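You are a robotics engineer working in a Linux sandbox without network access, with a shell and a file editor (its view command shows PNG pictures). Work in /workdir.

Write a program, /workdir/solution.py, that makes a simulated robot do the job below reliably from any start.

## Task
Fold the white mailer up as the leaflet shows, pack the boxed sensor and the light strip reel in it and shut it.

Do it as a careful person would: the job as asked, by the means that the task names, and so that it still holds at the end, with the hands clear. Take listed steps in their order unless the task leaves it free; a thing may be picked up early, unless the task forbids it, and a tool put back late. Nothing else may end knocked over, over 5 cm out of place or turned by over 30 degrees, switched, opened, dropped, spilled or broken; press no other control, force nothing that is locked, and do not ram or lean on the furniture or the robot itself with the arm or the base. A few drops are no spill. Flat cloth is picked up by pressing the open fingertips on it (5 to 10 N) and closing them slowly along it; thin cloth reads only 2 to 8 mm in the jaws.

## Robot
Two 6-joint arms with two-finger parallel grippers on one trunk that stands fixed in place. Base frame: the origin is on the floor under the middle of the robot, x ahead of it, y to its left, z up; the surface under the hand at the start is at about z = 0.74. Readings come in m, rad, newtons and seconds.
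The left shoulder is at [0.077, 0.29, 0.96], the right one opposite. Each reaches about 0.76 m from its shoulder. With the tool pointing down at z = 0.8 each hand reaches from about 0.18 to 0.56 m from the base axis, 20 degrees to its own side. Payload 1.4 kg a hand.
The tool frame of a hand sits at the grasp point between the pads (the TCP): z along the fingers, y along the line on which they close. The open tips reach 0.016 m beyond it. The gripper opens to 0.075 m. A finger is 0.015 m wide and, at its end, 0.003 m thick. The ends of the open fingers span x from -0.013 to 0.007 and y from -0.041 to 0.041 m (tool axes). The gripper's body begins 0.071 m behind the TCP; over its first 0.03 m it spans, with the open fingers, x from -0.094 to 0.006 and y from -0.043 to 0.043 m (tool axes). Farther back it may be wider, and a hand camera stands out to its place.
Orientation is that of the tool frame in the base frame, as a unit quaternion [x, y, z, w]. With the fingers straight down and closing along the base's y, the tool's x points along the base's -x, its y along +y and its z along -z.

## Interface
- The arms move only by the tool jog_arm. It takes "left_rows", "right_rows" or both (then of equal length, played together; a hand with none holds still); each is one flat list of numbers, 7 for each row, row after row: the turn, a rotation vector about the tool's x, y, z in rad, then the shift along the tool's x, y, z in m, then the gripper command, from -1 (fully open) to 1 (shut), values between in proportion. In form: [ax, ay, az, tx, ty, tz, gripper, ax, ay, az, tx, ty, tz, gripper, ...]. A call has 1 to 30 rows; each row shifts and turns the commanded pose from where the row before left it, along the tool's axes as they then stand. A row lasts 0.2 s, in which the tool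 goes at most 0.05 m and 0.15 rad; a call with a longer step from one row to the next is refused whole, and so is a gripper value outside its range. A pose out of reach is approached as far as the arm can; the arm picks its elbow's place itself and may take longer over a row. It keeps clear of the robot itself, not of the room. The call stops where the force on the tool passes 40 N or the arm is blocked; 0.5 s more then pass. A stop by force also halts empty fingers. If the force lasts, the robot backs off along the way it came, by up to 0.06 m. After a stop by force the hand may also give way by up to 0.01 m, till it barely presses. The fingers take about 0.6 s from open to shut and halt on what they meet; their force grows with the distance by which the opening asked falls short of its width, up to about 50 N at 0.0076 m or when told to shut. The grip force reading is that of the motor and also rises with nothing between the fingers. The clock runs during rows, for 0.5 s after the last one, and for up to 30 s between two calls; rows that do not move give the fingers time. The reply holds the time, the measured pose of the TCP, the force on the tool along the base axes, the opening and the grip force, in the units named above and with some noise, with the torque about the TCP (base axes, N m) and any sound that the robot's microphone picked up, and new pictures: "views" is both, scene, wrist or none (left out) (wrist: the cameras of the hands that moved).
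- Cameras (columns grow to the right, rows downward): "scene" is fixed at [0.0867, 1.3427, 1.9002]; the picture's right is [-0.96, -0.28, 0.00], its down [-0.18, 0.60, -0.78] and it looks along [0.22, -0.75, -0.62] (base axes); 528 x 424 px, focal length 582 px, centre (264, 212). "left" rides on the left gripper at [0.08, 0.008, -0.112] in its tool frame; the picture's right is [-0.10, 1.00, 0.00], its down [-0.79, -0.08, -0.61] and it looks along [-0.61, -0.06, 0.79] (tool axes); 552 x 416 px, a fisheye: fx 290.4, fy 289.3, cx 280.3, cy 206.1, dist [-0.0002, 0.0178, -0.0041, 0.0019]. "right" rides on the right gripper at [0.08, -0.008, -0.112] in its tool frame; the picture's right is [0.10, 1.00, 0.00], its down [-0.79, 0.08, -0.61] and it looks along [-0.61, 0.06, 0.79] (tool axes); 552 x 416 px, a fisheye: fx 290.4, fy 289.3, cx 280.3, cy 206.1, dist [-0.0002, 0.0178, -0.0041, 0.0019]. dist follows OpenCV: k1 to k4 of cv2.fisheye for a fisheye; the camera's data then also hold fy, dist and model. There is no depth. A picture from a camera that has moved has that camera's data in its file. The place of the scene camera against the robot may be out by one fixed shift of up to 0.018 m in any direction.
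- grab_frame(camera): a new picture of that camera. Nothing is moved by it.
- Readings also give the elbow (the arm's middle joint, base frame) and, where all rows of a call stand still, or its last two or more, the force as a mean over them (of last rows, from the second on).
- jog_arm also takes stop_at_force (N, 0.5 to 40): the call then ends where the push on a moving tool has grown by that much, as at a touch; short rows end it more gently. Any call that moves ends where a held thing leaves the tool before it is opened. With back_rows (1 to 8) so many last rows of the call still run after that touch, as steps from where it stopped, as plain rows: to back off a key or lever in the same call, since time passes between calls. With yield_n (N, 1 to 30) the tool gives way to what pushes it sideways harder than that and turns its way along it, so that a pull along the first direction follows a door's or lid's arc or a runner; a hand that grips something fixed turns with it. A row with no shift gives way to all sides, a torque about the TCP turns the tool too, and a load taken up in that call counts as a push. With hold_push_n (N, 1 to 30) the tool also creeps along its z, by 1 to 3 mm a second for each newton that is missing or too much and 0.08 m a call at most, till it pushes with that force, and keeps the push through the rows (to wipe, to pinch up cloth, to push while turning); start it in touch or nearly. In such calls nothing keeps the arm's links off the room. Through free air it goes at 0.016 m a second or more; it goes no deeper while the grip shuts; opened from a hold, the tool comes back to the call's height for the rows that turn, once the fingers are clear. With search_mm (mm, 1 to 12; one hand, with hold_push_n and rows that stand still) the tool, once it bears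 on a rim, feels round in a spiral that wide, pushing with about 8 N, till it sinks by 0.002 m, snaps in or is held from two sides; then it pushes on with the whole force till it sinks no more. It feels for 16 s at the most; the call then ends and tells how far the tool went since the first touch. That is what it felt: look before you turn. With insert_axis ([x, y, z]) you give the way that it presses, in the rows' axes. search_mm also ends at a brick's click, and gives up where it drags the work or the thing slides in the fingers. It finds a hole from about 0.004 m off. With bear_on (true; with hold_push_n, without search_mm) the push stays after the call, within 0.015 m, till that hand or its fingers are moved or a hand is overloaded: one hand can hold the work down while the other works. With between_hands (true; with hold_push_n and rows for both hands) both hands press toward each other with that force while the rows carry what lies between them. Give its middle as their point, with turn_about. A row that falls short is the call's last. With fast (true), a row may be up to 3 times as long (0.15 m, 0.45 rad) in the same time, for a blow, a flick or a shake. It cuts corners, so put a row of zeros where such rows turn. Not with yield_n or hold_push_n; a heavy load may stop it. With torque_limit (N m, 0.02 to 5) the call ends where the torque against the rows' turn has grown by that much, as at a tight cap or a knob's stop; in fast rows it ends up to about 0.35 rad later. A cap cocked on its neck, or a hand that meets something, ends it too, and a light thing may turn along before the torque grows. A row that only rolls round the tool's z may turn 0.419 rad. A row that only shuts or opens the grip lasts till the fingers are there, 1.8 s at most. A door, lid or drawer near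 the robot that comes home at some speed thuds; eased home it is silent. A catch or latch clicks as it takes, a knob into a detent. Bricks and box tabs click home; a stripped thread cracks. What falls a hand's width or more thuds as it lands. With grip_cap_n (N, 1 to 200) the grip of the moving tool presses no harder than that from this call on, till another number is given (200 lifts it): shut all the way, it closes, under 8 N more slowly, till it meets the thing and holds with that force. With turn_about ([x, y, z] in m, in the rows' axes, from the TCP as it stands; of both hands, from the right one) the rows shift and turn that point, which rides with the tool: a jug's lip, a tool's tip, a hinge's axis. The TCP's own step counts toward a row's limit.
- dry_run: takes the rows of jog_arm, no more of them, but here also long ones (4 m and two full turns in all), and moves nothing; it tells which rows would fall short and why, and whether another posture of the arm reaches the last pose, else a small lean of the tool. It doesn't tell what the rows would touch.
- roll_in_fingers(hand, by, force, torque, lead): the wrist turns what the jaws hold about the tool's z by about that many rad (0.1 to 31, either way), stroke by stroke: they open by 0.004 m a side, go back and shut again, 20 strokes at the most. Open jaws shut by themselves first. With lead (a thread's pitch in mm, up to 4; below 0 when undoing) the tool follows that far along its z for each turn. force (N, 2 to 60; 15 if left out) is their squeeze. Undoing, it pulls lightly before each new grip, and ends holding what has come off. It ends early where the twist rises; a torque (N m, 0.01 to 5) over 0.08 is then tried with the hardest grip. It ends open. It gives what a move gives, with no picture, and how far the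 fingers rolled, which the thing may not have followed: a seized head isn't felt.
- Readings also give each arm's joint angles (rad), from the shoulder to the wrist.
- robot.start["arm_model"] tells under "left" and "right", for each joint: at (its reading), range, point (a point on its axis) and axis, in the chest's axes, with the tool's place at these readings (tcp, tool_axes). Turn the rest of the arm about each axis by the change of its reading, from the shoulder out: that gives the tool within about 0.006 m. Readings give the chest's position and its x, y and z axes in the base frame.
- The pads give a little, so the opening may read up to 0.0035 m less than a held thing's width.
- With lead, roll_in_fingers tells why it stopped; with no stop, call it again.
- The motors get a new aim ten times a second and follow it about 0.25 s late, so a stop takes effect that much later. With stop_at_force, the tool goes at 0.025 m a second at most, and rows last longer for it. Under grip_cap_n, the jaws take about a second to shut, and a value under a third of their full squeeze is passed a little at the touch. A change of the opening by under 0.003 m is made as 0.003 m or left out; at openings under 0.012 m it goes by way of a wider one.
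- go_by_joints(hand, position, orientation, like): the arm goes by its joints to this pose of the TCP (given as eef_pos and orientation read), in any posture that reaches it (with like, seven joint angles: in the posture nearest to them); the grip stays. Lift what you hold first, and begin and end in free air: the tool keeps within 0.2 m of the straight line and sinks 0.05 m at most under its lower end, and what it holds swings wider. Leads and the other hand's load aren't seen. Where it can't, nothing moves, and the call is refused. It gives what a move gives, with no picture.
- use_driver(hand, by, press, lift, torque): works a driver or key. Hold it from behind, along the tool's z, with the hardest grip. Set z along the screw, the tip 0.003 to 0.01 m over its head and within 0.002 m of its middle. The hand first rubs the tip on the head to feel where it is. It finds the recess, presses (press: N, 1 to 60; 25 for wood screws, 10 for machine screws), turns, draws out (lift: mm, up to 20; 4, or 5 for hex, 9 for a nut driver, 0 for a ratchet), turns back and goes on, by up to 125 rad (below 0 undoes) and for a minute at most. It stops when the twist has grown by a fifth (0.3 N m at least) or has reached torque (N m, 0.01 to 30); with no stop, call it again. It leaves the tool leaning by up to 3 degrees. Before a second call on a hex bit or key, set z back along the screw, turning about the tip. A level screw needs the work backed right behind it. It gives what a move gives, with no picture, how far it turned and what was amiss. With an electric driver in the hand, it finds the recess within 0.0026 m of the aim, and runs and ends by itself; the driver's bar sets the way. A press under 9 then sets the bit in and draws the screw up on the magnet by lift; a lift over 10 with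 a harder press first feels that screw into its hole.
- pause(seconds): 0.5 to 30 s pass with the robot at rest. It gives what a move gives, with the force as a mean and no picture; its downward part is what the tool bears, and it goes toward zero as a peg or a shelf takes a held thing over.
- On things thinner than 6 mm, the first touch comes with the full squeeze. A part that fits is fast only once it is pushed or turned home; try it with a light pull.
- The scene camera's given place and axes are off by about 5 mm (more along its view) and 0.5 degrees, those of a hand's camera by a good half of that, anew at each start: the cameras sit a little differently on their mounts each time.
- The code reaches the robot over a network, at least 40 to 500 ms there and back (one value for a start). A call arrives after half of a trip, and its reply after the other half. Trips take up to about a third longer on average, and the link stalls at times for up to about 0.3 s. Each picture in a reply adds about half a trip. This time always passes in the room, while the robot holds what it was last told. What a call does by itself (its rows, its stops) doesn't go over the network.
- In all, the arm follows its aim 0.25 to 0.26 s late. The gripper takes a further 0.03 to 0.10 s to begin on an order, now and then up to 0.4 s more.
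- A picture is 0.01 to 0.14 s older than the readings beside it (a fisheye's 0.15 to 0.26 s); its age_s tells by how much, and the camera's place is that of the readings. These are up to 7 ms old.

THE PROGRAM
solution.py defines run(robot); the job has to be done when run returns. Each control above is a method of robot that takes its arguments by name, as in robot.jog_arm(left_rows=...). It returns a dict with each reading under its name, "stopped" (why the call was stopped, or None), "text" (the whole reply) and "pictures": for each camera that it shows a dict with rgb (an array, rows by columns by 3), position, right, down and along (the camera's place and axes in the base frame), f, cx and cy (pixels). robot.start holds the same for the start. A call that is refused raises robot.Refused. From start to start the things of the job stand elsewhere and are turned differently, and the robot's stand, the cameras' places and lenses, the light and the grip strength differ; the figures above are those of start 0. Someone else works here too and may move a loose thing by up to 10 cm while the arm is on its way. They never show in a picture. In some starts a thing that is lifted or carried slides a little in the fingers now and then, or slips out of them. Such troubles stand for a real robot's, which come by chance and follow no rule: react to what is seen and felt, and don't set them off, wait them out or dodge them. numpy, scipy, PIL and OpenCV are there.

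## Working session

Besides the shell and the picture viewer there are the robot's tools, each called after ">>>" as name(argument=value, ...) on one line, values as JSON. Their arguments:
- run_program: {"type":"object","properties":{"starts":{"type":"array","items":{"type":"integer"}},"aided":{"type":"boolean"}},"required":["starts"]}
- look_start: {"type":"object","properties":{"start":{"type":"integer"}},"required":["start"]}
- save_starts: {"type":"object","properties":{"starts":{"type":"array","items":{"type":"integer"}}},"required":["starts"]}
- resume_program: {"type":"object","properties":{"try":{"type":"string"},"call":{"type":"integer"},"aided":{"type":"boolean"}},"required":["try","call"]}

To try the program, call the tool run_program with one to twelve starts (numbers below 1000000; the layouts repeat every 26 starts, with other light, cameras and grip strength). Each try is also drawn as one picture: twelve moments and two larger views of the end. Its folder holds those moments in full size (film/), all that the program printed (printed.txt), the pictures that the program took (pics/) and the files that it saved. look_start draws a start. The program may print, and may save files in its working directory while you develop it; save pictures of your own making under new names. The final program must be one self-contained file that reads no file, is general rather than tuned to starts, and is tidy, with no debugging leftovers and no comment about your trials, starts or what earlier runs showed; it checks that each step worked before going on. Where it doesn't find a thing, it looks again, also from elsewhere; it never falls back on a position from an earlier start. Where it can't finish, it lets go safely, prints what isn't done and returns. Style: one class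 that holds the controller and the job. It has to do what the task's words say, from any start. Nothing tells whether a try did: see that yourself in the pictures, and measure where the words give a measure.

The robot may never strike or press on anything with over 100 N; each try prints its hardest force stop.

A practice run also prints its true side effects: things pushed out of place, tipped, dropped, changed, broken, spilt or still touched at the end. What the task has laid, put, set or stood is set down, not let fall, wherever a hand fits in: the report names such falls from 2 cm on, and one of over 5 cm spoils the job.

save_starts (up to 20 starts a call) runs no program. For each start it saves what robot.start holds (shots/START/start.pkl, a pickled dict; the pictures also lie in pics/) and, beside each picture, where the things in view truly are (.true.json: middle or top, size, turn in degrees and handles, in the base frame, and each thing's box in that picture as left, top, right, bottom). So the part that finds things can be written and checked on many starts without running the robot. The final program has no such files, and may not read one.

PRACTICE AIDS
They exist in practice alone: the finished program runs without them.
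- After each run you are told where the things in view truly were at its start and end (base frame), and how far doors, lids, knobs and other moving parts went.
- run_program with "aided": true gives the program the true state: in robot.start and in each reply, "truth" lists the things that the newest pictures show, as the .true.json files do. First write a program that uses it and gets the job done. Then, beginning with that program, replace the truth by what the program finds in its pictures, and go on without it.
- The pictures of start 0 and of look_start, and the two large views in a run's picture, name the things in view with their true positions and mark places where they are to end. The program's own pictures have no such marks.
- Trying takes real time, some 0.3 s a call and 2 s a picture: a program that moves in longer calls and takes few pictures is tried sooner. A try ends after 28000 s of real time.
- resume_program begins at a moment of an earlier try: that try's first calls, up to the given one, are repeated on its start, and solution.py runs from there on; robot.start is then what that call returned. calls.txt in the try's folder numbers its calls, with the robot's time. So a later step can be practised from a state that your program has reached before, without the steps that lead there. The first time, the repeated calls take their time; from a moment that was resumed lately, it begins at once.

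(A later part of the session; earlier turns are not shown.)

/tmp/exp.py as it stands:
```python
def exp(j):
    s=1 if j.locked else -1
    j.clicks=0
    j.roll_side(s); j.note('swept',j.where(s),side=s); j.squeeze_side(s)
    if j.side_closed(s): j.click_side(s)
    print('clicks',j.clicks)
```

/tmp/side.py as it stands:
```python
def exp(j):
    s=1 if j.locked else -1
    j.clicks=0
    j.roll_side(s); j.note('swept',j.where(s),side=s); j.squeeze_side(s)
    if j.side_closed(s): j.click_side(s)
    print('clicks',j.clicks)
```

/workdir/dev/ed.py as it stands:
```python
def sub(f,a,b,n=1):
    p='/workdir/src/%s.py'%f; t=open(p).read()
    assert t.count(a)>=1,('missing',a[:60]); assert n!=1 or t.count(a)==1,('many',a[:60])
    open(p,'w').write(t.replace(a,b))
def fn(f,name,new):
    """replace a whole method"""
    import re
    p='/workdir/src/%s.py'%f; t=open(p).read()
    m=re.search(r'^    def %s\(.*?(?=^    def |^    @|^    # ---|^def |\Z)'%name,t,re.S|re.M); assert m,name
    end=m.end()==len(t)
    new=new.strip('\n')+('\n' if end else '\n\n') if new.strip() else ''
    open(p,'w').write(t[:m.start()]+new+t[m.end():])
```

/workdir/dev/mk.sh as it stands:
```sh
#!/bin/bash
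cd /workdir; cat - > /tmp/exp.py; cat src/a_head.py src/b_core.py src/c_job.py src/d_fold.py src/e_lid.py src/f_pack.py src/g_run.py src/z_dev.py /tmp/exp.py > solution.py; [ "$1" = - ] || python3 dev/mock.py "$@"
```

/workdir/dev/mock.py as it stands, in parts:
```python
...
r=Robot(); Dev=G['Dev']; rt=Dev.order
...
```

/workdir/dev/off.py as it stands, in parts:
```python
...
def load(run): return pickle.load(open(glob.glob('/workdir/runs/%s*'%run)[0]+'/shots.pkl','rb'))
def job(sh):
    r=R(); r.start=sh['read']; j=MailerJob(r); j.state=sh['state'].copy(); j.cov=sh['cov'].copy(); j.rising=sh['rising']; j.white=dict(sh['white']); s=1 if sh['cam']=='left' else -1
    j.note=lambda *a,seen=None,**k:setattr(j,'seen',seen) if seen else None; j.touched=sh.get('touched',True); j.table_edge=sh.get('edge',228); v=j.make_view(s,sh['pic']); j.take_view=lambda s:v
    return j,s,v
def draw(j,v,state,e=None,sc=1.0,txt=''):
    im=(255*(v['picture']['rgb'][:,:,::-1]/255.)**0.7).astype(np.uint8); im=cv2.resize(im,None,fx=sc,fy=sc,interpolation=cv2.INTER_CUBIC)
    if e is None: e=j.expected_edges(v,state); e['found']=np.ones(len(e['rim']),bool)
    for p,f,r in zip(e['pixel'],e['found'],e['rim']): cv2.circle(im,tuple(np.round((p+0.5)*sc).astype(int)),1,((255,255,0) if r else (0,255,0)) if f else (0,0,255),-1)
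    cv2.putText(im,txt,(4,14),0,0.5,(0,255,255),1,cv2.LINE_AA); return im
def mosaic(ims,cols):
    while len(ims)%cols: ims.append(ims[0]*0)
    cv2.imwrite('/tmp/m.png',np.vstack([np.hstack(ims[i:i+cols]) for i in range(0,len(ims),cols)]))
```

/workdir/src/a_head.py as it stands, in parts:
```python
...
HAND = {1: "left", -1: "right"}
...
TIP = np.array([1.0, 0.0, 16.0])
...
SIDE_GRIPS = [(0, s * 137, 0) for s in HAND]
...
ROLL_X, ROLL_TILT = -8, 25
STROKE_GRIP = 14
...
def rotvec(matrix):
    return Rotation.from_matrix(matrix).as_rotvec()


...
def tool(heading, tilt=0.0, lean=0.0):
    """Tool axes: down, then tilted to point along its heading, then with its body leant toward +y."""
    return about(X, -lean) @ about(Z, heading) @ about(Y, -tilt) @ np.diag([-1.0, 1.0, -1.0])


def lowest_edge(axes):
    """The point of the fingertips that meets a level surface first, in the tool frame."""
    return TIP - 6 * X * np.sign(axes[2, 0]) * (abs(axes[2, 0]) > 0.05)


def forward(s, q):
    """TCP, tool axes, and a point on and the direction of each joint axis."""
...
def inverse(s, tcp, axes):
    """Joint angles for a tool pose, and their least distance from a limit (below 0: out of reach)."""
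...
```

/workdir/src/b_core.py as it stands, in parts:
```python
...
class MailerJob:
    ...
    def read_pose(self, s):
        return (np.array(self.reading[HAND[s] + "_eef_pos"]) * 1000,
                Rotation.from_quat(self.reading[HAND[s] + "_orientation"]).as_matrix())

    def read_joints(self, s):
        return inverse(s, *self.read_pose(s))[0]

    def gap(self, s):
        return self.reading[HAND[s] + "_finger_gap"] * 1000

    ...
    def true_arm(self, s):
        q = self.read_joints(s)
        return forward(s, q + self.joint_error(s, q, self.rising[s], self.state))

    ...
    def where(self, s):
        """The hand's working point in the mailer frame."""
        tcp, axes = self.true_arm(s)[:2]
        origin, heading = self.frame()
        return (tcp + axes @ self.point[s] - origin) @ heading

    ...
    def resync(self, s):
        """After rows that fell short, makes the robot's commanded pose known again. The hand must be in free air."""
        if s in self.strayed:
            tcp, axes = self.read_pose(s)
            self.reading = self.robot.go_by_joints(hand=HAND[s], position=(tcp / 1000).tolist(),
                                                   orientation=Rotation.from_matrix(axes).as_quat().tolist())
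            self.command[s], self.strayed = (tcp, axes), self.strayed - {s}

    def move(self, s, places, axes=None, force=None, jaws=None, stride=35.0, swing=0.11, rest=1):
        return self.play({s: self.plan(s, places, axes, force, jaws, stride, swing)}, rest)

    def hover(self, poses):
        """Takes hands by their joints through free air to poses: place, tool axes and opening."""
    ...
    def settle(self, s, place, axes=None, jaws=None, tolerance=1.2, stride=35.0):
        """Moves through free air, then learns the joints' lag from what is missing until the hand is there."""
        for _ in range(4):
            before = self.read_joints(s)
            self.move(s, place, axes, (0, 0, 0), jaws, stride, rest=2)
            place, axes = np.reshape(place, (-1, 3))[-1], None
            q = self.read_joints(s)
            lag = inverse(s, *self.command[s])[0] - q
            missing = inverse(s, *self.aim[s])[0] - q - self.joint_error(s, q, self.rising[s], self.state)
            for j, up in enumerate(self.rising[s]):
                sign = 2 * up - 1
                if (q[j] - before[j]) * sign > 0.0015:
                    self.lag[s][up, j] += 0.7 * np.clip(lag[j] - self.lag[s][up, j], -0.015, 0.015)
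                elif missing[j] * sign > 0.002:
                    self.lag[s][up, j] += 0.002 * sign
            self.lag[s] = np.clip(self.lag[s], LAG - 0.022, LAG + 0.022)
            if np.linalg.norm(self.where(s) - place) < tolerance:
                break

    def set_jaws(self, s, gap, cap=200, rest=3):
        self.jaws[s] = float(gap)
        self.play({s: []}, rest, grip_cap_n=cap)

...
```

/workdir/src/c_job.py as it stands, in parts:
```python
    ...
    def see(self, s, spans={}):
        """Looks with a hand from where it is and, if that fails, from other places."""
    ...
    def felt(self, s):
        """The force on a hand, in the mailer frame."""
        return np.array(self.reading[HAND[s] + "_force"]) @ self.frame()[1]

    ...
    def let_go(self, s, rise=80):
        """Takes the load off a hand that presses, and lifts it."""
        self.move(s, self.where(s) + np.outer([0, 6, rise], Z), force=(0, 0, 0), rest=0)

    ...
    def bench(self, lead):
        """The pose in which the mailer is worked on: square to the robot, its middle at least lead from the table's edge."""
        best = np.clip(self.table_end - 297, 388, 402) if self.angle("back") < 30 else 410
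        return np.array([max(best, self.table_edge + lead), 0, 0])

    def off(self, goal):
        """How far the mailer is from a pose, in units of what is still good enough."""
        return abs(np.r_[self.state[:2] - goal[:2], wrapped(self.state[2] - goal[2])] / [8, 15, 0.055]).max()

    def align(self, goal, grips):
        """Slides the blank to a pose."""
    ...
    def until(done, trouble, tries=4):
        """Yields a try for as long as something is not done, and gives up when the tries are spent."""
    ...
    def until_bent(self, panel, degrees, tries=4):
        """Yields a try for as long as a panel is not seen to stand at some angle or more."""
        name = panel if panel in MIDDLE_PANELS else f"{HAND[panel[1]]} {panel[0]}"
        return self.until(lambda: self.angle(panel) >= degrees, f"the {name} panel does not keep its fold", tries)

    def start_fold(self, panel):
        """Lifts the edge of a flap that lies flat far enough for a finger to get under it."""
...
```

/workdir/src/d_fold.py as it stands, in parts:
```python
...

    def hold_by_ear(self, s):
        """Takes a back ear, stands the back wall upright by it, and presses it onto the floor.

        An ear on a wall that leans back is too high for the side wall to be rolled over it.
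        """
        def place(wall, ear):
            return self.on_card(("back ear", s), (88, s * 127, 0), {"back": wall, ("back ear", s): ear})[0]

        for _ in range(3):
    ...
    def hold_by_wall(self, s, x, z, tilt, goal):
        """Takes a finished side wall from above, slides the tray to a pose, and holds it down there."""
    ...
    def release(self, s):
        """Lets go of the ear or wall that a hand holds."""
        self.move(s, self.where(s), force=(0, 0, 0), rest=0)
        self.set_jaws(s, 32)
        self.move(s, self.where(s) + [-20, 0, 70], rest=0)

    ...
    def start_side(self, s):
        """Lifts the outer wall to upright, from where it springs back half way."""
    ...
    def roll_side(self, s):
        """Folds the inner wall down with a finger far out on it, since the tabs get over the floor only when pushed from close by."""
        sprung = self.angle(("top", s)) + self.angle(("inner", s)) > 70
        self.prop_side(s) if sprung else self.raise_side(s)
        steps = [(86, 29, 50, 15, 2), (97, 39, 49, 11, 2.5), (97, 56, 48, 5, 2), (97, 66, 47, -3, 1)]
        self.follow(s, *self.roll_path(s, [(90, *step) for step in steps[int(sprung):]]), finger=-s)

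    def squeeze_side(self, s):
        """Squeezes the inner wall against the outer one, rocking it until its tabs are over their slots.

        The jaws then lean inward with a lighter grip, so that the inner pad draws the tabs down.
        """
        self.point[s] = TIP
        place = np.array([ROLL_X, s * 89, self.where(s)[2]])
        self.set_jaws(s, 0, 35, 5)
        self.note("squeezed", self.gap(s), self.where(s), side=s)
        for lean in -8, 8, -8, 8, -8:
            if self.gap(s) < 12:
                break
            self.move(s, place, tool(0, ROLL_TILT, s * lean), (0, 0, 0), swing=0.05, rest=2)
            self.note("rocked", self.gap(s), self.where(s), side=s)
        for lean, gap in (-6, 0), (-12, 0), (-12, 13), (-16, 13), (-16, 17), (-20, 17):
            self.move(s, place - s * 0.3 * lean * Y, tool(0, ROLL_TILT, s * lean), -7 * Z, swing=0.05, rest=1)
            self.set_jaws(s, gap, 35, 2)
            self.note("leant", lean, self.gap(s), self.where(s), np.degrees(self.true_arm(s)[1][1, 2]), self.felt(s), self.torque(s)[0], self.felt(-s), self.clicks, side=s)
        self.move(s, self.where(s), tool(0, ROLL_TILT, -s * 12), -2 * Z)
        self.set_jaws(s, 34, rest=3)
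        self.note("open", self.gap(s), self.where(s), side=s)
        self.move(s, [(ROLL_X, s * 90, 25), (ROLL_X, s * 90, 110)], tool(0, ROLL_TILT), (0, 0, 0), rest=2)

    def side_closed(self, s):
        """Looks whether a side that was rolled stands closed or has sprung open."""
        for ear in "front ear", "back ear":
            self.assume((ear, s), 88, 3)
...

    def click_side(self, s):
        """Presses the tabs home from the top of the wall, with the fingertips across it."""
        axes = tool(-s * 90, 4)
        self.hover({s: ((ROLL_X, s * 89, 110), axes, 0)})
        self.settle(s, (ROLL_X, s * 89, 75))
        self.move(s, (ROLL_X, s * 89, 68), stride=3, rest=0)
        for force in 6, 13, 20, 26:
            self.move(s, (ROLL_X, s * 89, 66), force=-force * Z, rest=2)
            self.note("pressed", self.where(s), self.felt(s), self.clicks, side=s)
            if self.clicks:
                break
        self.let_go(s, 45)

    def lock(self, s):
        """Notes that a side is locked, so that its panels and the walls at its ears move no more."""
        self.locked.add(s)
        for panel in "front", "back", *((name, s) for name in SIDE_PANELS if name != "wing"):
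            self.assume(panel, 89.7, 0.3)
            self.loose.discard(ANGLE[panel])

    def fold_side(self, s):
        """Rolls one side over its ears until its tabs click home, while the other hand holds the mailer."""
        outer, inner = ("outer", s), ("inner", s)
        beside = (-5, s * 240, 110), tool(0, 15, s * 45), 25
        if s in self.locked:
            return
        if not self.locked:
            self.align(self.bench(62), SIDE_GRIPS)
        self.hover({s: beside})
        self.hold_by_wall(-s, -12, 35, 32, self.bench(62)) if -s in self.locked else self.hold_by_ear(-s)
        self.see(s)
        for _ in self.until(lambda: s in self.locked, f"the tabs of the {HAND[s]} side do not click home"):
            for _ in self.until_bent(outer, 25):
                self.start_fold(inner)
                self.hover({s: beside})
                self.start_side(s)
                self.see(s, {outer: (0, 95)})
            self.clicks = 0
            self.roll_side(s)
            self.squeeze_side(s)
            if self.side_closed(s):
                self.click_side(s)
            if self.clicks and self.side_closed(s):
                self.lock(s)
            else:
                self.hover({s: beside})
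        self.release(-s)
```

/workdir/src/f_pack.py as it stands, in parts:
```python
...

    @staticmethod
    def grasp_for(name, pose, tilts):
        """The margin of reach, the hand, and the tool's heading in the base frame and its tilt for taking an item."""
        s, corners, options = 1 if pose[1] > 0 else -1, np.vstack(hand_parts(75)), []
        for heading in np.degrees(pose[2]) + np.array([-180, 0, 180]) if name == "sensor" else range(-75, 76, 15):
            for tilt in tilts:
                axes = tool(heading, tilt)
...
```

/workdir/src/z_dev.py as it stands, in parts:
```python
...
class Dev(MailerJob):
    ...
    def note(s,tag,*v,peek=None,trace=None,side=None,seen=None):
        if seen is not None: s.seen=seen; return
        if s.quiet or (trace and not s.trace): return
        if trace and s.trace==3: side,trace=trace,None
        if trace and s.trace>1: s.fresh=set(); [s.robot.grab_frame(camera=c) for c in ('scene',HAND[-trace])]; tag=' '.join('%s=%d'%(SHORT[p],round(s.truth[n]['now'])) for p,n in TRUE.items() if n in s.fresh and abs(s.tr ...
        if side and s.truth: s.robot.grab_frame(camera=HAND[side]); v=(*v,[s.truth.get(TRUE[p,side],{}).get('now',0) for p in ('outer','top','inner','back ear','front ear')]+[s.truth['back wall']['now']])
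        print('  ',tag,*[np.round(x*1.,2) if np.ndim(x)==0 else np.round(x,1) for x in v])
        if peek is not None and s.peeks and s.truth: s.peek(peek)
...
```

```bash
cd /workdir; python3 - <<'E'
import pickle,numpy as np
G={}
exec(open('/workdir/solution.py').read(),G)
globals().update(G)
for lean in (0,-6,-12,-16,-20):
    ax=tool(0,25,-lean); p=np.array([410-8,-89-0,740+20])-ax@TIP
    q,m=inverse(-1,p,ax); t,a=forward(-1,q)[:2]
    print(lean,np.round(q,2),round(m,2),np.round(t-p,1),np.round(np.degrees(a[1,2]),1))
E
grep -n "def tool" -A3 src/a_head.py; grep -h "out of reach" runs/08[5-9]*/printed.txt runs/09[0-2]*/printed.txt | cut -c1-200 | head
```

```text
0 [0.6 0.6 2.  0.2 1.8 0.6] 1.06 [-0.  -0.   0.1] 0.0
-6 [0.7 0.6 1.9 0.3 1.9 0.6] 1.14 [-0.  -0.   0.1] -5.4
-12 [0.7 0.7 1.8 0.4 2.  0.6] 1.11 [-0.  -0.   0.1] -10.8
-16 [0.7 0.7 1.8 0.5 2.  0.6] 1.04 [-0.  -0.   0.1] -14.3
-20 [0.7 0.7 1.7 0.6 2.1 0.6] 0.96 [-0.  -0.   0.1] -17.8
83:def tool(heading, tilt=0.0, lean=0.0):
84-    """Tool axes: down, then tilted to point along its heading, then with its body leant toward +y."""
85-    return about(X, -lean) @ about(Z, heading) @ about(Y, -tilt) @ np.diag([-1.0, 1.0, -1.0])
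86-
   !! 387 ["right hand out of reach, approached as far as the arm can: row 1 (row 1: the arm can't take that pose from this posture; short by 0.0 m and 0.087 rad)"]
   !! 365 ['right hand out of reach, approached as far as the arm can: row 3 (row 3: the arm would meet the other arm; short by 0.01 m and 0.035 rad)']
   !! 367 ['right hand out of reach, approached as far as the arm can: row 1 (row 1: the arm would meet the other arm; short by 0.009 m and 0.052 rad)']
   !! 371 ['right hand out of reach, approached as far as the arm can: row 2 (row 2: the arm would meet the other arm; short by 0.003 m and 0.017 rad)']
   !! 373 ['right hand out of reach, approached as far as the arm can: row 1 (row 1: the arm would meet the other arm; short by 0.004 m and 0.017 rad)']
   !! 379 ["right hand out of reach, approached as far as the arm can: row 1 (row 1: the arm can't take that pose from this posture; short by 0.0 m and 0.052 rad)"]
```

```bash
cd /workdir; cat > /tmp/side2.py <<'E'
def exp(j):
    s=-1
    j.quiet=True
    j.hover({s:((-8,-89,110),tool(0,25),26)})
    for lean in 0,-6,-12,-18,-6,0:
        j.move(s,(-8,-89,95),tool(0,25,s*lean),swing=0.05,rest=2)
        c=j.command[s]; r=j.read_pose(s)
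        print(lean,c[0]-r[0],np.degrees(rotvec(c[1]@r[1].T)),j.felt(s),j.felt(-s),j.reading['right_elbow'],[l for l in j.reading['text'].split('\n') if not l.startswith(('left_','right_','chest'))])
E
dev/mk.sh - < /tmp/side2.py
```

```text
(no output)
```

>>> resume_program(try="093_start44", call=385, aided=true)

```text
start 44: the program ran to its end; ended at 574 s after 7 calls; force stops 0; side effects: kit mailer left back ear is still touched; picture: runs/100_start44/film.png
truly, at the start (base frame, m): white mailer middle [0.32, -0.019, 0.741], turned -116.0 degrees; boxed sensor middle [0.322, 0.382, 0.749], turned 148.0 degrees; white mailer inside top [0.323, -0.021, 0.743], turned -116.0 degrees; light strip reel middle [0.247, -0.312, 0.748], turned 42.0 degrees; white mailer right outer wall middle [0.266, -0.132, 0.741], turned to -0.0 degrees (shut 90.0, open 0.0); white mailer right back ear middle [0.348, -0.16, 0.741], turned to 0.0 degrees (shut 90.0, open 0.0); white mailer right wall top middle [0.251, -0.163, 0.741], turned to 0.0 degrees (shut 90.0, open 0.0); white mailer right inner wall middle [0.236, -0.194, 0.741], turned to 0.0 degrees (shut 90.0, open 0.0); white mailer right front ear middle [0.192, -0.085, 0.741], turned to -0.0 degrees (shut 90.0, open 0.0); white mailer right lid wing middle [0.432, -0.19, 0.741], turned to 0.0 degrees (shut 90.0, open 0.0); white mailer back wall middle [0.399, -0.057, 0.741], turned to -0.0 degrees (shut 90.0, open 0.0); white mailer front wall middle [0.241, 0.019, 0.741], turned to 0.0 degrees (shut 90.0, open 0.0); white mailer lid middle [0.477, -0.095, 0.741], turned to -0.0 degrees (shut 90.0, open 0.0); white mailer left back ear middle [0.448, 0.047, 0.741], turned to 0.0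 degrees (shut 90.0, open 0.0); white mailer tuck flap middle [0.552, -0.13, 0.741], turned to -0.0 degrees (shut 90.0, open 0.0); white mailer left outer wall middle [0.374, 0.094, 0.741], turned to -0.0 degrees (shut 90.0, open 0.0)
truly, at the end (base frame, m): white mailer middle [0.424, 0.005, 0.741], turned -88.0 degrees; boxed sensor middle [0.379, 0.382, 0.749], turned -180.0 degrees; white mailer inside top [0.428, 0.005, 0.743], turned -88.0 degrees; light strip reel middle [0.387, -0.362, 0.748], turned 42.0 degrees; white mailer left back ear middle [0.455, 0.095, 0.773], turned to 90.5 degrees (shut 90.0, open 0.0); white mailer left front ear middle [0.389, 0.095, 0.772], turned to 85.9 degrees (shut 90.0, open 0.0); white mailer left outer wall middle [0.42, 0.13, 0.742], turned to 0.7 degrees (shut 90.0, open 0.0); white mailer right front ear middle [0.396, -0.088, 0.772], turned to 85.7 degrees (shut 90.0, open 0.0); white mailer left wall top middle [0.419, 0.164, 0.742], turned to 0.7 degrees (shut 90.0, open 0.0); white mailer right lid wing middle [0.491, -0.098, 0.86], turned to 0.1 degrees (shut 90.0, open 0.0); white mailer right inner wall middle [0.43, -0.159, 0.812], turned to 20.4 degrees (shut 90.0, open 0.0); white mailer left lid wing middle [0.483, 0.112, 0.86], turned to 4.0 degrees (shut 90.0, open 0.0); white mailer right wall top middle [0.429, -0.141, 0.783], turned to 1.2 degrees (shut 90.0, open 0.0); white mailer right back ear middle [0.461, -0.088, 0.773], turned to 79.9 degrees (shut 90.0, open 0.0); white mailer right outer wall middle [0.428, -0.113, 0.761], turned to 38.2 degrees (shut 90.0, open 0.0); white mailer back wall middle [0.483, 0.007, 0.773], turned to 85.7 degrees (shut 90.0, open 0.0)
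truly, parts that move: white mailer right outer wall turns from 90 (shut) to 0 (open) degrees: -0 at the start, -0 to 38.7 on the way, 38.2 at the end; white mailer right back ear turns from 90 (shut) to 0 (open) degrees: 0 at the start, 0 to 79.9 on the way, 79.9 at the end; white mailer right wall top turns from 90 (shut) to 0 (open) degrees: 0 at the start, 0 to 1.3 on the way, 1.2 at the end; white mailer right inner wall turns from 90 (shut) to 0 (open) degrees: 0 at the start, 0 to 20.4 on the way, 20.4 at the end; white mailer right front ear turns from 90 (shut) to 0 (open) degrees: -0 at the start, -0 to 85.7 on the way, 85.7 at the end; white mailer right lid wing turns from 90 (shut) to 0 (open) degrees: 0 at the start, 0 to 0.1 on the way, 0.1 at the end; white mailer back wall turns from 90 (shut) to 0 (open) degrees: -0 at the start, -0 to 85.7 on the way, 85.7 at the end; white mailer front wall turns from 90 (shut) to 0 (open) degrees: 0 at the start, 0 to 89.7 on the way, 89.7 at the end
0 [ 1.7 -4.8 -7.7] [-0.9  0.1 -1.1] [-0.3  0.5  1.5] [0.8 0.8 6.2] [0.1562, -0.2329, 1.206] ['t: 564.9', "right joints allow a turn about the tool's z of: [1.571, -2.618]"]
-6 [ 1.3  1.7 -1.9] [-0.8  0.3 -0.4] [-2.2 -2.1 -0.3] [1.3 1.4 6.8] [0.1609, -0.2208, 1.201] ['t: 566.6', "right joints allow a turn about the tool's z of: [1.571, -0.349]"]
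-12 [ 1.2  1.2 -3.9] [-1.1 -0.1 -0.3] [-2.7 -1.4  0. ] [0.  0.8 6.4] [0.168, -0.208, 1.1939] ['t: 568.3', "right joints allow a turn about the tool's z of: [1.571, -0.349]"]
-18 [ 1.   1.  -3.8] [-1.3  0.  -0.4] [-2.  -2.7  0. ] [1.  1.6 5.8] [0.176, -0.1952, 1.186] ['t: 570.0', "right joints allow a turn about the tool's z of: [1.571, 0.0]"]
-6 [ 2.2 -0.3  6.9] [ 1.2 -0.8  0.5] [ 2.   1.9 -0.9] [0.  0.3 7.3] [0.1621, -0.221, 1.2001] ['t: 572.0', "right joints allow a turn about the tool's z of: [1.571, -0.524]"]
0 [ 2.7 -0.7  7.3] [ 1.1 -0.9  0.5] [2.5 2.6 0.3] [0.9 1.2 6.1] [0.155, -0.2329, 1.206] ['t: 573.7', "right joints allow a turn about the tool's z of: [1.571, -2.618]"]
DONE
```

```bash
cd /workdir; cat > /tmp/e.py <<'E'
exec(open('/workdir/dev/ed.py').read())
fn('d_fold','squeeze_side','''    def squeeze_side(self, s):
        """Squeezes the inner wall against the outer one, rocking it until its tabs are over their slots."""
        self.point[s] = TIP
        place = np.array([ROLL_X, s * 89, self.where(s)[2]])
        self.set_jaws(s, 0, 35, 5)
        self.note("squeezed", self.gap(s), self.where(s), side=s)
        for lean in -6, 8, -6, 8, -6:
            if self.gap(s) < 12:
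                break
            self.move(s, place, tool(0, ROLL_TILT, s * lean), (0, 0, 0), swing=0.05, rest=2)
            self.note("rocked", self.gap(s), self.where(s), side=s)

    def seat_tabs(self, s):
        """Leans the jaws inward, so that the inner pad draws the tabs down into their slots, and lets go."""
        self.release(-s)
        self.hover({-s: ((-15, -s * 200, 140), tool(0, 12, -s * 30), 0)})
        place = self.where(s)
        self.set_jaws(s, 0, STROKE_GRIP, 2)
        for lean in 6, 9, 12, 15, 18, 21:
            self.move(s, place + s * 0.25 * lean * Y, tool(0, ROLL_TILT, -s * lean), -7 * Z, swing=0.05)
            self.note("leant", lean, self.gap(s), self.where(s), np.degrees(self.true_arm(s)[1][1, 2]), self.felt(s), self.clicks, side=s)
        self.move(s, self.where(s), tool(0, ROLL_TILT, -s * 14), (0, 0, 0))
        self.set_jaws(s, 36, rest=3)
        self.note("open", self.gap(s), self.where(s), side=s)
        self.move(s, [(ROLL_X, s * 90, 30), (ROLL_X, s * 90, 110)], tool(0, ROLL_TILT), rest=2)
''')
sub('d_fold','''        self.move(s, (ROLL_X, s * 89, 68), stride=3, rest=0)
        for force in 6, 13, 20, 26:
            self.move(s, (ROLL_X, s * 89, 66), force=-force * Z, rest=2)
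            self.note("pressed", self.where(s), self.felt(s), self.clicks, side=s)
            if self.clicks:
                break
''','''        self.move(s, (ROLL_X, s * 89, 59), stride=3)
        for force in 6, 13, 20:
            self.move(s, (ROLL_X, s * 89, 62), force=-force * Z, rest=2)
            self.note("pressed", self.where(s), self.felt(s), self.clicks, side=s)
''')
sub('d_fold','axes = tool(-s * 90, 4)','axes = tool(-s * 90, 4)')
E
python3 /tmp/e.py; sed -i 's/j.squeeze_side(s)$/j.squeeze_side(s); j.seat_tabs(s)/' /tmp/side.py; dev/mk.sh ck573 < /tmp/side.py | tail -22
```

```text
== roll_side(-1) t=0 [404.   3.] 
raise_side:1335 r Ri=0 Ro=6 Rt=1
raise_side:1337 r Ri=1
seat_tabs:1375 r Rfe=0
seat_tabs:1377 r Rfe=1
click_side:1395 r TUCK=1
mock t=55
```

>>> resume_program(try="093_start44", call=385, aided=true)

```text
start 44: the program ran to its end; ended at 630 s after 58 calls; force stops 0; side effects: none; picture: runs/101_start44/film.png
truly, at the start (base frame, m): white mailer middle [0.32, -0.019, 0.741], turned -116.0 degrees; boxed sensor middle [0.322, 0.382, 0.749], turned 148.0 degrees; white mailer inside top [0.323, -0.021, 0.743], turned -116.0 degrees; light strip reel middle [0.247, -0.312, 0.748], turned 42.0 degrees; white mailer right outer wall middle [0.266, -0.132, 0.741], turned to -0.0 degrees (shut 90.0, open 0.0); white mailer right back ear middle [0.348, -0.16, 0.741], turned to 0.0 degrees (shut 90.0, open 0.0); white mailer right wall top middle [0.251, -0.163, 0.741], turned to 0.0 degrees (shut 90.0, open 0.0); white mailer right inner wall middle [0.236, -0.194, 0.741], turned to 0.0 degrees (shut 90.0, open 0.0); white mailer right front ear middle [0.192, -0.085, 0.741], turned to -0.0 degrees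 (shut 90.0, open 0.0); white mailer right lid wing middle [0.432, -0.19, 0.741], turned to 0.0 degrees (shut 90.0, open 0.0); white mailer back wall middle [0.399, -0.057, 0.741], turned to -0.0 degrees (shut 90.0, open 0.0); white mailer front wall middle [0.241, 0.019, 0.741], turned to 0.0 degrees (shut 90.0, open 0.0); white mailer lid middle [0.477, -0.095, 0.741], turned to -0.0 degrees (shut 90.0, open 0.0); white mailer left back ear middle [0.448, 0.047, 0.741], turned to 0.0 degrees (shut 90.0, open 0.0); white mailer tuck flap middle [0.552, -0.13, 0.741], turned to -0.0 degrees (shut 90.0, open 0.0); white mailer left outer wall middle [0.374, 0.094, 0.741], turned to -0.0 degrees (shut 90.0, open 0.0)
truly, at the end (base frame, m): white mailer middle [0.432, 0.018, 0.741], turned -84.0 degrees; boxed sensor middle [0.379, 0.382, 0.749], turned -180.0 degrees; white mailer inside top [0.436, 0.018, 0.743], turned -84.0 degrees; light strip reel middle [0.387, -0.362, 0.748], turned 42.0 degrees; white mailer right wall top middle [0.441, -0.072, 0.805], turned to 79.7 degrees (shut 90.0, open 0.0); white mailer right lid wing middle [0.502, -0.081, 0.86], turned to 0.1 degrees (shut 90.0, open 0.0); white mailer right inner wall middle [0.441, -0.068, 0.775], turned to 99.6 degrees (shut 90.0, open 0.0); white mailer right outer wall middle [0.441, -0.075, 0.773], turned to 89.6 degrees (shut 90.0, open 0.0); white mailer right front ear middle [0.409, -0.075, 0.772], turned to 89.5 degrees (shut 90.0, open 0.0); white mailer right back ear middle [0.473, -0.069, 0.773], turned to 89.5 degrees (shut 90.0, open 0.0); white mailer lid middle [0.491, 0.024, 0.859], turned to 0.7 degrees (shut 90.0, open 0.0); white mailer left lid wing middle [0.479, 0.128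, 0.86], turned to 4.0 degrees (shut 90.0, open 0.0); white mailer tuck flap middle [0.493, 0.024, 0.942], turned to 0.1 degrees (shut 90.0, open 0.0); white mailer front wall middle [0.375, 0.012, 0.773], turned to 89.2 degrees (shut 90.0, open 0.0); white mailer back wall middle [0.489, 0.023, 0.773], turned to 88.0 degrees (shut 90.0, open 0.0); white mailer left inner wall middle [0.412, 0.209, 0.753], turned to 20.0 degrees (shut 90.0, open 0.0)
truly, parts that move: white mailer right outer wall turns from 90 (shut) to 0 (open) degrees: -0 at the start, -0 to 90.4 on the way, 89.6 at the end; white mailer right back ear turns from 90 (shut) to 0 (open) degrees: 0 at the start, 0 to 90.1 on the way, 89.5 at the end; white mailer right wall top turns from 90 (shut) to 0 (open) degrees: 0 at the start, 0 to 97.6 on the way, 79.7 at the end; white mailer right inner wall turns from 90 (shut) to 0 (open) degrees: 0 at the start, 0 to 111.8 on the way, 99.6 at the end; white mailer right front ear turns from 90 (shut) to 0 (open) degrees: -0 at the start, -0 to 90.1 on the way, 89.5 at the end; white mailer right lid wing turns from 90 (shut) to 0 (open) degrees: 0 at the start, 0 to 0.1 on the way, 0.1 at the end; white mailer back wall turns from 90 (shut) to 0 (open) degrees: -0 at the start, -0 to 88 on the way, 88 at the end; white mailer front wall turns from 90 (shut) to 0 (open) degrees: 0 at the start, 0 to 89.7 on the way, 89.2 at the end
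== roll_side(-1)
   bent [0.2 8.8 1.9] [87.  84.9 47.5 89.1 89.3 85.7]
   !! 402 ['stopped in row 2 (right hand): the held thing left the tool; the commanded pose is now the measured one']
   !! 403 ['stopped in row 1 (right hand): the held thing left the tool; the commanded pose is now the measured one']
   swept [ -8.2 -69.7  21.1] [88.8 80.7 83.8 89.4 89.4 85.9]
   squeezed 9.5 [ -7.8 -87.2  22. ] [ 90.4  69.3 110.7  90.   90.   86.1]
   leant 6.0 9.2 [ -5.  -76.2  20.7] -2.44 [-0.9 -2.5  5.3] 0.0 [ 90.4  68.9 111.1  90.   89.9  86.4]
   leant 9.0 9.9 [ -2.9 -70.4  20.6] -3.69 [-0.7 -3.1  5.7] 0.0 [ 90.4  71.2 108.8  90.   90.   86.4]
   leant 12.0 11.9 [ -3.2 -71.   20.4] -6.21 [-2.4 -1.4  5.7] 0.0 [ 90.4  76.3 103.9  90.   90.   86.4]
   !! 419 ['heard: click, click']
   leant 15.0 13.3 [ -2.3 -69.1  21.2] -8.0 [-1.2 -2.9  5.5] 2.0 [ 90.4  79.6 100.7  90.   90.   86.4]
   leant 18.0 15.0 [ -2.2 -66.3  20.2] -9.87 [-1.  -3.   6.3] 2.0 [ 90.4  79.6 100.7  90.   90.   86.5]
   leant 21.0 17.7 [ -2.3 -67.1  19.6] -12.57 [-1.4 -4.1  6.3] 2.0 [ 90.4  79.7 100.6  90.   90.   86.5]
   open 36.0 [  1.5 -61.5  23.8] [89.6 79.6 99.7 89.5 89.5 87.4]
  #1 Rlook F=89 B=88 Li=20 Lw=4 Rfe=90 Rbe=90 Ro=90 Rt=80 Ri=100 | 415 13 4.6 d [14  3] 0.4
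   !! 437 ['the right forearm leant on something, up to 4 N']
   pressed [  2.1 -82.5  67.5] [ 0.8 -0.8  0.6] 2.0 [89.6 79.7 99.6 89.5 89.5 88. ]
   !! 439 ['the right forearm leant on something, up to 6 N']
   pressed [  1.1 -80.5  65.5] [-0.2 -0.2  4. ] 2.0 [89.9 79.7 99.6 89.5 89.6 88. ]
   !! 441 ['the right forearm leant on something, up to 6 N']
   pressed [  0.5 -80.1  64.1] [-1.  -0.3  9.8] 2.0 [90.1 79.7 99.6 89.6 89.6 88. ]
   !! 443 ['the right forearm leant on something, up to 6 N']
clicks 2
DONE
```

```bash
cd /workdir; grep -h -B4 -A2 "click, click" runs/0[6-9]*/log.txt runs/0[6-9]*/printed.txt 2>/dev/null | grep -E "pressed|click|open|leant" | cut -c1-150 | tail -60
```

```text
   leant 8.9 [ -3.4 -88.7  27.2] [ 90.4  76.6 103.7  89.9  90.   89.8]
   open 25.9 [-10.7 -88.2  28.2] [ 89.7  76.2 103.   89.5  89.5  89.3]
   !! 489 ['heard: click, click']
   pressed [-10.2 -87.9  63.5] [90.4 94.1 86.3 90.  90.  89.4]
   leant 9.1 [ -2.7 -89.   29.1] [ 90.4  72.  108.1  90.   90.   87.8]
   open 25.9 [-11.9 -90.5  30.7] [ 89.7  77.2 102.   89.5  89.5  87.3]
   !! 448 ['heard: click, click']
   pressed [-12.4 -88.6  61.6] [90.  90.4 90.1 89.6 89.6 87.3]
   open [89.8, 72.9, 106.2] [ -4.4 -88.7  19.1] [-0.9 -0.7 -0.1] 29.7 0.1
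   !! 441 ['heard: click, click']
   !! 439 ['heard: click, click']
   pressed [ -6.1 -88.1  63.6]
   leant 12.8 [ 4.5 86.1 22.9]
   open 26.5 [-1.5 90.2 23. ]
   !! 497 ['heard: click, click']
   pressed [-5.4 87.9 62. ]
   leant 9.7 [-12.  -88.4  11.3] [ 90.4  76.7 103.6]
   open 25.7 [-10.7 -88.2  14.6] [ 89.7  76.2 102.9]
   !! 427 ['heard: click, click']
   pressed [-18.5 -91.3  56.3] [90.4 85.5 94. ]
   leant 9.5 [ -7.7 -89.4  17.1] [ 90.4  72.2 107.9]
   open 25.5 [ -8.4 -92.7  16.1] [ 89.9  71.  108. ]
   !! 420 ['heard: click, click']
   pressed [-14.1 -88.4  63.2] [89.8 80.5 98.8]
   leant 9.9 [-8.7 87.8 18.3] [ 90.4  74.8 105.4]
   open 26.0 [-10.2  89.2  16. ] [ 89.7  78.7 100.5]
   !! 488 ['heard: click, click']
   pressed [-13.2  88.   60.8] [89.6 94.9 85.5]
   !! 499 ['heard: click, click']
   leant 11.0 [ 8.9 85.7 28.1] [ 90.4  79.5 100.8]
   open 25.7 [ 9.4 84.6 31.3] [89.6 79.6 99.6]
   leant 10.4 [-9.4 92.9 23.4] [ 90.4  76.7 103.6]
   open 26.3 [-6.3 92.6 28.5] [ 89.7  76.3 102.8]
   !! 521 ['heard: click, click']
   pressed [-18.3  92.8  57.7] [90.4 85.4 95. ]
   leant -20.0 17.3 [-18.6 -89.    9.4] -5.83 [ 1.5 -0.3  0.9] 39.65 [-0.3  0.9  6.2] 0.0 [ 89.7  77.2 102.   89.5  89.5  86.1]
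   open 33.7 [-26.4 -91.8   7.1] [89.6 79.5 99.8 89.5 89.5 86.2]
   pressed [-17.  -96.6  62.8] [ 0.3 -1.9  8.9] 0.0 [89.6 80.1 99.2 89.5 89.5 86.4]
   !! 438 ['heard: click, click']
   pressed [-17.6 -94.9  61.1] [-2.8 -3.9 16.8] 2.0 [90.4 80.3 99.  90.  90.  86.4]
clicks 2
```

```bash
cd /workdir; for f in $(grep -l "click, click" runs/0[6-9]*/log.txt runs/0[6-9]*/printed.txt 2>/dev/null); do echo $f; grep -A3 "click, click" $f | grep -E "pressed|look|peek" | cut -c1-130; done | tail -50
```

```text
runs/093_start30/log.txt
   pressed [-10.2 -87.9  63.5] [90.4 94.1 86.3 90.  90.  89.4]
  #67 Rlook Rfe=90(84)! Rt=93(82)! Ri=86(98)! | 400 -1 0.1 d [-8  1] -1.1
runs/093_start48/log.txt
   pressed [-12.4 -88.6  61.6] [90.  90.4 90.1 89.6 89.6 87.3]
  #64 Rlook Rfe=90(84)! Rt=90(82)! Ri=90(98)! | 397 9 0.8 d [13  6] 0.2
runs/073_start11/printed.txt
runs/074_start11/printed.txt
   pressed [ -6.1 -88.1  63.6]
  #1 look F=88(88) B=87(84) LID=-1(0) Lt=1(1) Li=20(19) Rfe=90(90) Rbe=90(90) Ro=90(90) Rt=86(89) Ri=95(90) | 397 -3 -5.5 d [ 0.6 
  #4 look F=88(89) B=88(87) Lfe=90(90) Lbe=90(90) Lo=90(89) Lt=80(73) Li=99(106) Lw=33(7) Rfe=90(90) Ro=90(91) Rt=86(86) Ri=95(95)
   pressed [-5.4 87.9 62. ]
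runs/081_start0/printed.txt
   pressed [-18.5 -91.3  56.3] [90.4 85.5 94. ]
  #68 Rlook F=88 B=88 Rt=85 Ri=94 | 405 -0 -4.8 d [12  5] -0.2
runs/081_start3/printed.txt
   pressed [-14.1 -88.4  63.2] [89.8 80.5 98.8]
  #63 Rlook B=88 Rfe=90(85)! Rt=82(89)! Ri=97(90)! | 405 1 -2.4 d [2 0] 0.4
   pressed [-13.2  88.   60.8] [89.6 94.9 85.5]
runs/082_start0/printed.txt
  #3 Llook Lfe=90 Lbe=90 Lo=90 Lt=80 Li=99 Lw=21(9)! Rt=86(81)! | 417 -2 -1.6 d [12  7] 0.6
runs/083_start0/printed.txt
   pressed [-18.3  92.8  57.7] [90.4 85.4 95. ]
  #6 Llook Lt=85 Li=95 Rt=85(90)! Ri=96(90)! | 415 -2 1.0 d [12  7] 1.0
runs/099_start44/printed.txt
   pressed [-17.6 -94.9  61.1] [-2.8 -3.9 16.8] 2.0 [90.4 80.3 99.  90.  90.  86.4]
```

```bash
cd /workdir; cat > /tmp/e.py <<'E'
exec(open('/workdir/dev/ed.py').read())
fn('d_fold','seat_tabs','''    def seat_tabs(self, s):
        """Leans the jaws inward, so that the inner pad draws the tabs down into their slots, and lets go."""
        self.release(-s)
        self.hover({-s: self.beside(-s)})
        self.set_jaws(s, 0, 14, 1)
        for lean in 9, 13, 17, 21:
            self.move(s, self.where(s), tool(0, ROLL_TILT, -s * lean), -7 * Z, swing=0.05)
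            self.note("leant", lean, self.gap(s), self.where(s), np.degrees(self.true_arm(s)[1][1, 2]), self.clicks, side=s)
            if self.clicks:
                break
        place = self.where(s)
        self.move(s, place, force=(0, 0, 0))
        self.set_jaws(s, 38)
        self.note("open", self.gap(s), self.where(s), side=s)
        self.move(s, [place + 8 * Z, place + 90 * Z], tool(0, ROLL_TILT), rest=2)
''')
fn('d_fold','click_side','''    def click_side(self, s):
        """Presses the tabs fully home from the top of the wall."""
        axes, place = tool(0, ROLL_TILT), np.array([ROLL_X, s * 87.5, 62])
        self.point[s] = lowest_edge(axes)
        self.settle(s, place + 13 * Z, axes, 3)
        self.move(s, place - 3 * Z, stride=3)
        self.move(s, [place] * 3, force=np.outer([-6, -13, -20], Z), rest=2)
        self.note("pressed", self.where(s), self.felt(s), side=s)
        self.let_go(s, 45)
''')
fn('d_fold','fold_side','''    def fold_side(self, s):
        """Rolls one side over its ears until its tabs click home, while the other hand holds the mailer."""
        outer, inner = ("outer", s), ("inner", s)
        if not self.locked:
            self.align(self.bench(62), SIDE_GRIPS)
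        for _ in self.until(lambda: s in self.locked, f"the tabs of the {HAND[s]} side do not click home"):
            self.hover({s: self.beside(s)})
            self.hold_by_wall(-s, -12, 35, 32, self.bench(62)) if -s in self.locked else self.hold_by_ear(-s)
            self.see(s)
            for _ in self.until_bent(outer, 25):
                self.start_fold(inner)
                self.hover({s: self.beside(s)})
                self.start_side(s)
                self.see(s, {outer: (0, 95)})
            self.clicks = 0
            self.roll_side(s)
            self.squeeze_side(s)
            self.seat_tabs(s)
            if self.side_closed(s):
                self.click_side(s)
            if self.clicks and self.side_closed(s):
                self.lock(s)
''')
sub('d_fold','''    def hold_by_ear(self, s):''','''    @staticmethod
    def beside(s):
        """The pose of a hand that waits beside a side wall and looks at it."""
        return (-5, s * 240, 110), tool(0, 15, s * 45), 25

    def hold_by_ear(self, s):''')
sub('b_core','''        for _ in range(4):
            before = self.read_joints(s)''','''        for _ in range(4):
            self.resync(s)
            before = self.read_joints(s)''')
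E
python3 /tmp/e.py; sed -i '/^STROKE_GRIP/d' src/a_head.py; grep -n "fold_back" -A60 runs/093_start41/log.txt | cut -c1-150 | tail -45
```

```text
53:== CK fold_back 210 322.2
54-  #37 Llook  | 407 -1 0.5 d [14  4] -0.5
55-   gap 62.4 [161.7  71.4   2. ] -0.5 0.65
56-   gap 50.3 [166.2  72.1  -9.7] [ 1.7  3.1 19.6]
57-  #38 peek Lw=47 | 407 -1 0.5 d [15  5] -0.5
58-  #39 Llook Lw=19 | 398 -7 -0.1 d [13  5] -0.9
59-  #40 Rlook  | 397 -6 -0.2 d [14  4] -0.8
60-   land 2.95 [-3.5 -0.3  5.9]
61-   hover [187.9 149.5   5.1] [-1.3  0.1 -1.2]
62-   !! 258 ['stopped in row 4 (left hand): the held thing left the tool; the commanded pose is now the measured one']
63-  #41 Rlook F=89 B=41 Lw=22(17)! | 388 -9 -1.1 d [18  2] 0.1 tilt 3
64-   peak
65-  #42 peek B=138 LID=12 Lbe=-3 Lw=-3 Rbe=-4 | 388 -9 -1.1 d [14  2] 1.1
66-  #43 Llook B=77 Lw=6 Rbe=-1 | 384 -10 0.5 d [18  3] -0.5
67-== CK fold_ears(-1) 285 432.9
68-  #44 Llook  | 384 -11 0.4 d [18  4] -0.4
69-  #45 Rlook  | 387 -9 0.1 d [15  2] -0.1
70-   peak
71-  #46 peek B=61 LID=1 Rbe=160 | 387 -9 0.1 d [8 1] -2.1
72-  #47 Rlook Rbe=83 | 375 -11 -1.8 d [20  3] -0.2
73-   gap 2.4
74-   peak
75-  #48 peek F=85 Rfe=157 | 375 -11 -1.8 d [18  2] -1.2
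76-  #49 Rlook F=91 Rfe=86 | 377 -12 -2.5 d [16  3] -0.5
77-== CK fold_ears(1) 324 489.5
78-  #50 Rlook  | 380 -10 -2.5 d [13  1] -0.5
79-  #51 Llook  | 379 -12 -2.0 d [14  4] -1.0
80-   peak
81-  #52 peek B=52 Lbe=160 | 379 -12 -2.0 d [6 6] 2.0
82-  #53 Llook B=59 Lbe=83 | 361 -11 -0.4 d [24  4] 0.4
83-   gap 2.4
84-   peak
85-  #54 peek F=84 Lfe=158 | 361 -11 -0.4 d [21  4] 1.4
86-  #55 LLOOKFAIL F=91 Lfe=87 | 364 -12 1.1 d [18  5] -0.1
87-  #56 LLOOKFAIL F=91(70)! | 369 -13 1.4 d [13  5] -0.4
88-  #57 LLOOKFAIL  | 372 -11 1.1 d [10  4] -0.1
89-  #58 LLOOKFAIL F=91(71)! | 372 -11 1.1 d [10  4] -0.1
90-  #61 peek  | 372 -11 1.1 d [10  4] -0.1
91-UNFINISHED the mailer is not to be seen as it should be
```

```bash
cd /workdir; cat runs/093_start36/log.txt | cut -c1-150; cat dev/off.py | head -50
```

```text
   table 228.0 660.0 [484.  182.   -1.2]
== CK make_room('sensor') 13 22.4
   spotted [484.  182.   -1.2] [482.  186.   -1.3]
   taken 49.7 [-0.2  1.  10.4]
  #9 peek  | 337 -153 24.2 d [-3  0] -0.2
   down [338.4 408.5   5.9] [-1.8  1.2  7.9] 49.7
  #10 peek  | 337 -153 24.2 d [-3  0] -0.2
== CK make_room('reel') 31 50.6
   spotted [ 248. -406.    0.] [ 250. -410.    0.]
   taken 54.5 [ 5.5 -1.2 15.7]
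  #15 peek  | 337 -153 24.2 d [-3  0] -0.2
   down [-103.9 -288.7    7.7] [ 1.5 -0.7  6.7] 54.5
  #16 peek  | 337 -153 24.2 d [-3  0] -0.2
== CK fold_front 53 83.5
   drag 1.23 1.0 [ 88 110   0] [   0 -190    0]
   expected [384.8  -1.3] 0.76
  #18 Llook  | 367 -21 5.8 d [ 0 -3] 0.2
  #19 Rlook  | 368 -21 6.2 d [-1 -3] -0.2
   drag 1.23 1.0 [ 88 110   0] [   0 -190    0]
   expected [388.2  -0.1] 0.3
  #20 Llook  | 383 -3 1.5 d [ 0 -3] -0.5
  #21 Rlook  | 383 -3 1.5 d [ 0 -3] -0.5
  #22 Rlook  | 383 -2 1.4 d [ 0 -4] -0.4
   gap 61.2 [-82.2 -79.8   2. ] -0.41 1.04
   gap 56.1 [-83.6 -75.    0.6] [-2.  -1.4 22.8]
  #23 peek Rfe=52 | 383 -2 1.4 d [ 0 -3] -0.4
  #24 Rlook Rfe=22 | 382 -3 1.2 d [ 0 -2] -0.2
  #25 Llook  | 382 -3 1.4 d [ 1 -2] -0.4
   land 1.08 [-0.4 -3.1 10.9]
   hover [ -96.  -155.     0.3] [ 0.6 -0.7 -2.7]
   gap 2.3 [-92.6 -99.5  11.6]
   peak [ -58.6 -105.2   39.3]
  #26 peek F=58 Rfe=30 | 382 -3 1.4 d [ 3 -3] -0.4 tilt 2
  #27 Rlook F=27 Rfe=23 | 384 -3 1.9 d [ 0 -3] -0.9
   peak [-22.5 -65.8   8.6]
  #28 peek F=138 Lfe=-5 Rfe=-5 | 384 -3 1.9 d [15 -5] 7.1
  #29 Rlook F=88(107)! B=32(0)! LID=3 Lfe=2(-36)! Lbe=4 Lo=3 Lw=4 Rfe=6(-34)! | 361 5 2.9 d [-11 -15] 0.1 tilt 35
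   drag 1.19 1.0 [  0 137   0] [   0 -137    0]
   expected [381.9   2.7] 3.54
  #30 LLOOKFAIL F=78(107)! B=9(0)! LID=0 Lfe=-1(-36)! Lbe=1 Lo=0 Rfe=6(-34)! | 382 3 3.5 d [  54 -135] -51.5 tilt 9
  #31 RLOOKFAIL F=78(107)! B=9(0)! Lfe=-1(-36)! Rfe=6(-34)! | 382 3 3.5 d [  54 -135] -51.5 tilt 9
  #32 LLOOKFAIL F=78(107)! B=9(0)! Lfe=-1(-36)! Rfe=6(-34)! | 382 3 3.5 d [  54 -135] -51.5 tilt 9
  #33 LLOOKFAIL F=78(107)! B=9(0)! Lfe=-1(-36)! Rfe=6(-34)! | 382 3 3.5 d [  54 -135] -51.5 tilt 9
  #34 LLOOKFAIL F=78(107)! B=9(0)! Lfe=-1(-36)! Rfe=6(-34)! | 382 3 3.5 d [  54 -135] -51.5 tilt 9
  #35 LLOOKFAIL F=78(107)! B=9(0)! Lfe=-1(-36)! Rfe=6(-34)! | 382 3 3.5 d [  54 -135] -51.5 tilt 9
  #38 peek  | 382 3 3.5 d [  54 -135] -51.5 tilt 9
UNFINISHED the mailer is not to be seen as it should be
import sys,pickle,glob,json,time,warnings,numpy as np
warnings.simplefilter('ignore')
exec(''.join(open('/workdir/src/%s.py'%n).read() for n in('a_head','b_core','c_job','d_fold','e_lid','f_pack','g_run')))
exec(open('/workdir/src/z_dev.py').read().split('class Spy')[0])
class R: pass
def load(run): return pickle.load(open(glob.glob('/workdir/runs/%s*'%run)[0]+'/shots.pkl','rb'))
def job(sh):
    r=R(); r.start=sh['read']; j=MailerJob(r); j.state=sh['state'].copy(); j.cov=sh['cov'].copy(); j.rising=sh['rising']; j.white=dict(sh['white']); s=1 if sh['cam']=='left' else -1
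    j.note=lambda *a,seen=None,**k:setattr(j,'seen',seen) if seen else None; j.touched=sh.get('touched',True); j.table_edge=sh.get('edge',228); v=j.make_view(s,sh['pic']); j.take_view=lambda s:v
    return j,s,v
def draw(j,v,state,e=None,sc=1.0,txt=''):
    im=(255*(v['picture']['rgb'][:,:,::-1]/255.)**0.7).astype(np.uint8); im=cv2.resize(im,None,fx=sc,fy=sc,interpolation=cv2.INTER_CUBIC)
    if e is None: e=j.expected_edges(v,state); e['found']=np.ones(len(e['rim']),bool)
    for p,f,r in zip(e['pixel'],e['found'],e['rim']): cv2.circle(im,tuple(np.round((p+0.5)*sc).astype(int)),1,((255,255,0) if r else (0,255,0)) if f else (0,0,255),-1)
    cv2.putText(im,txt,(4,14),0,0.5,(0,255,255),1,cv2.LINE_AA); return im
def mosaic(ims,cols):
    while len(ims)%cols: ims.append(ims[0]*0)
    cv2.imwrite('/tmp/m.png',np.vstack([np.hstack(ims[i:i+cols]) for i in range(0,len(ims),cols)]))
```

```bash
cd /workdir; cat > /tmp/v.py <<'E'
exec(open('/workdir/dev/off.py').read())
ims=[]
S=load('093_start36')
for k in (27,28,29):
    j,s,v=job(S[k]); ims.append(draw(j,v,S[k].get('after',j.state),sc=0.9,txt='36 #%d'%k))
S=load('093_start41')
for k in (55,56,57):
    j,s,v=job(S[k]); ims.append(draw(j,v,S[k].get('after',j.state),sc=0.9,txt='41 #%d'%k))
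mosaic(ims,3)
E
python3 /tmp/v.py
```

```text
(no output)
```

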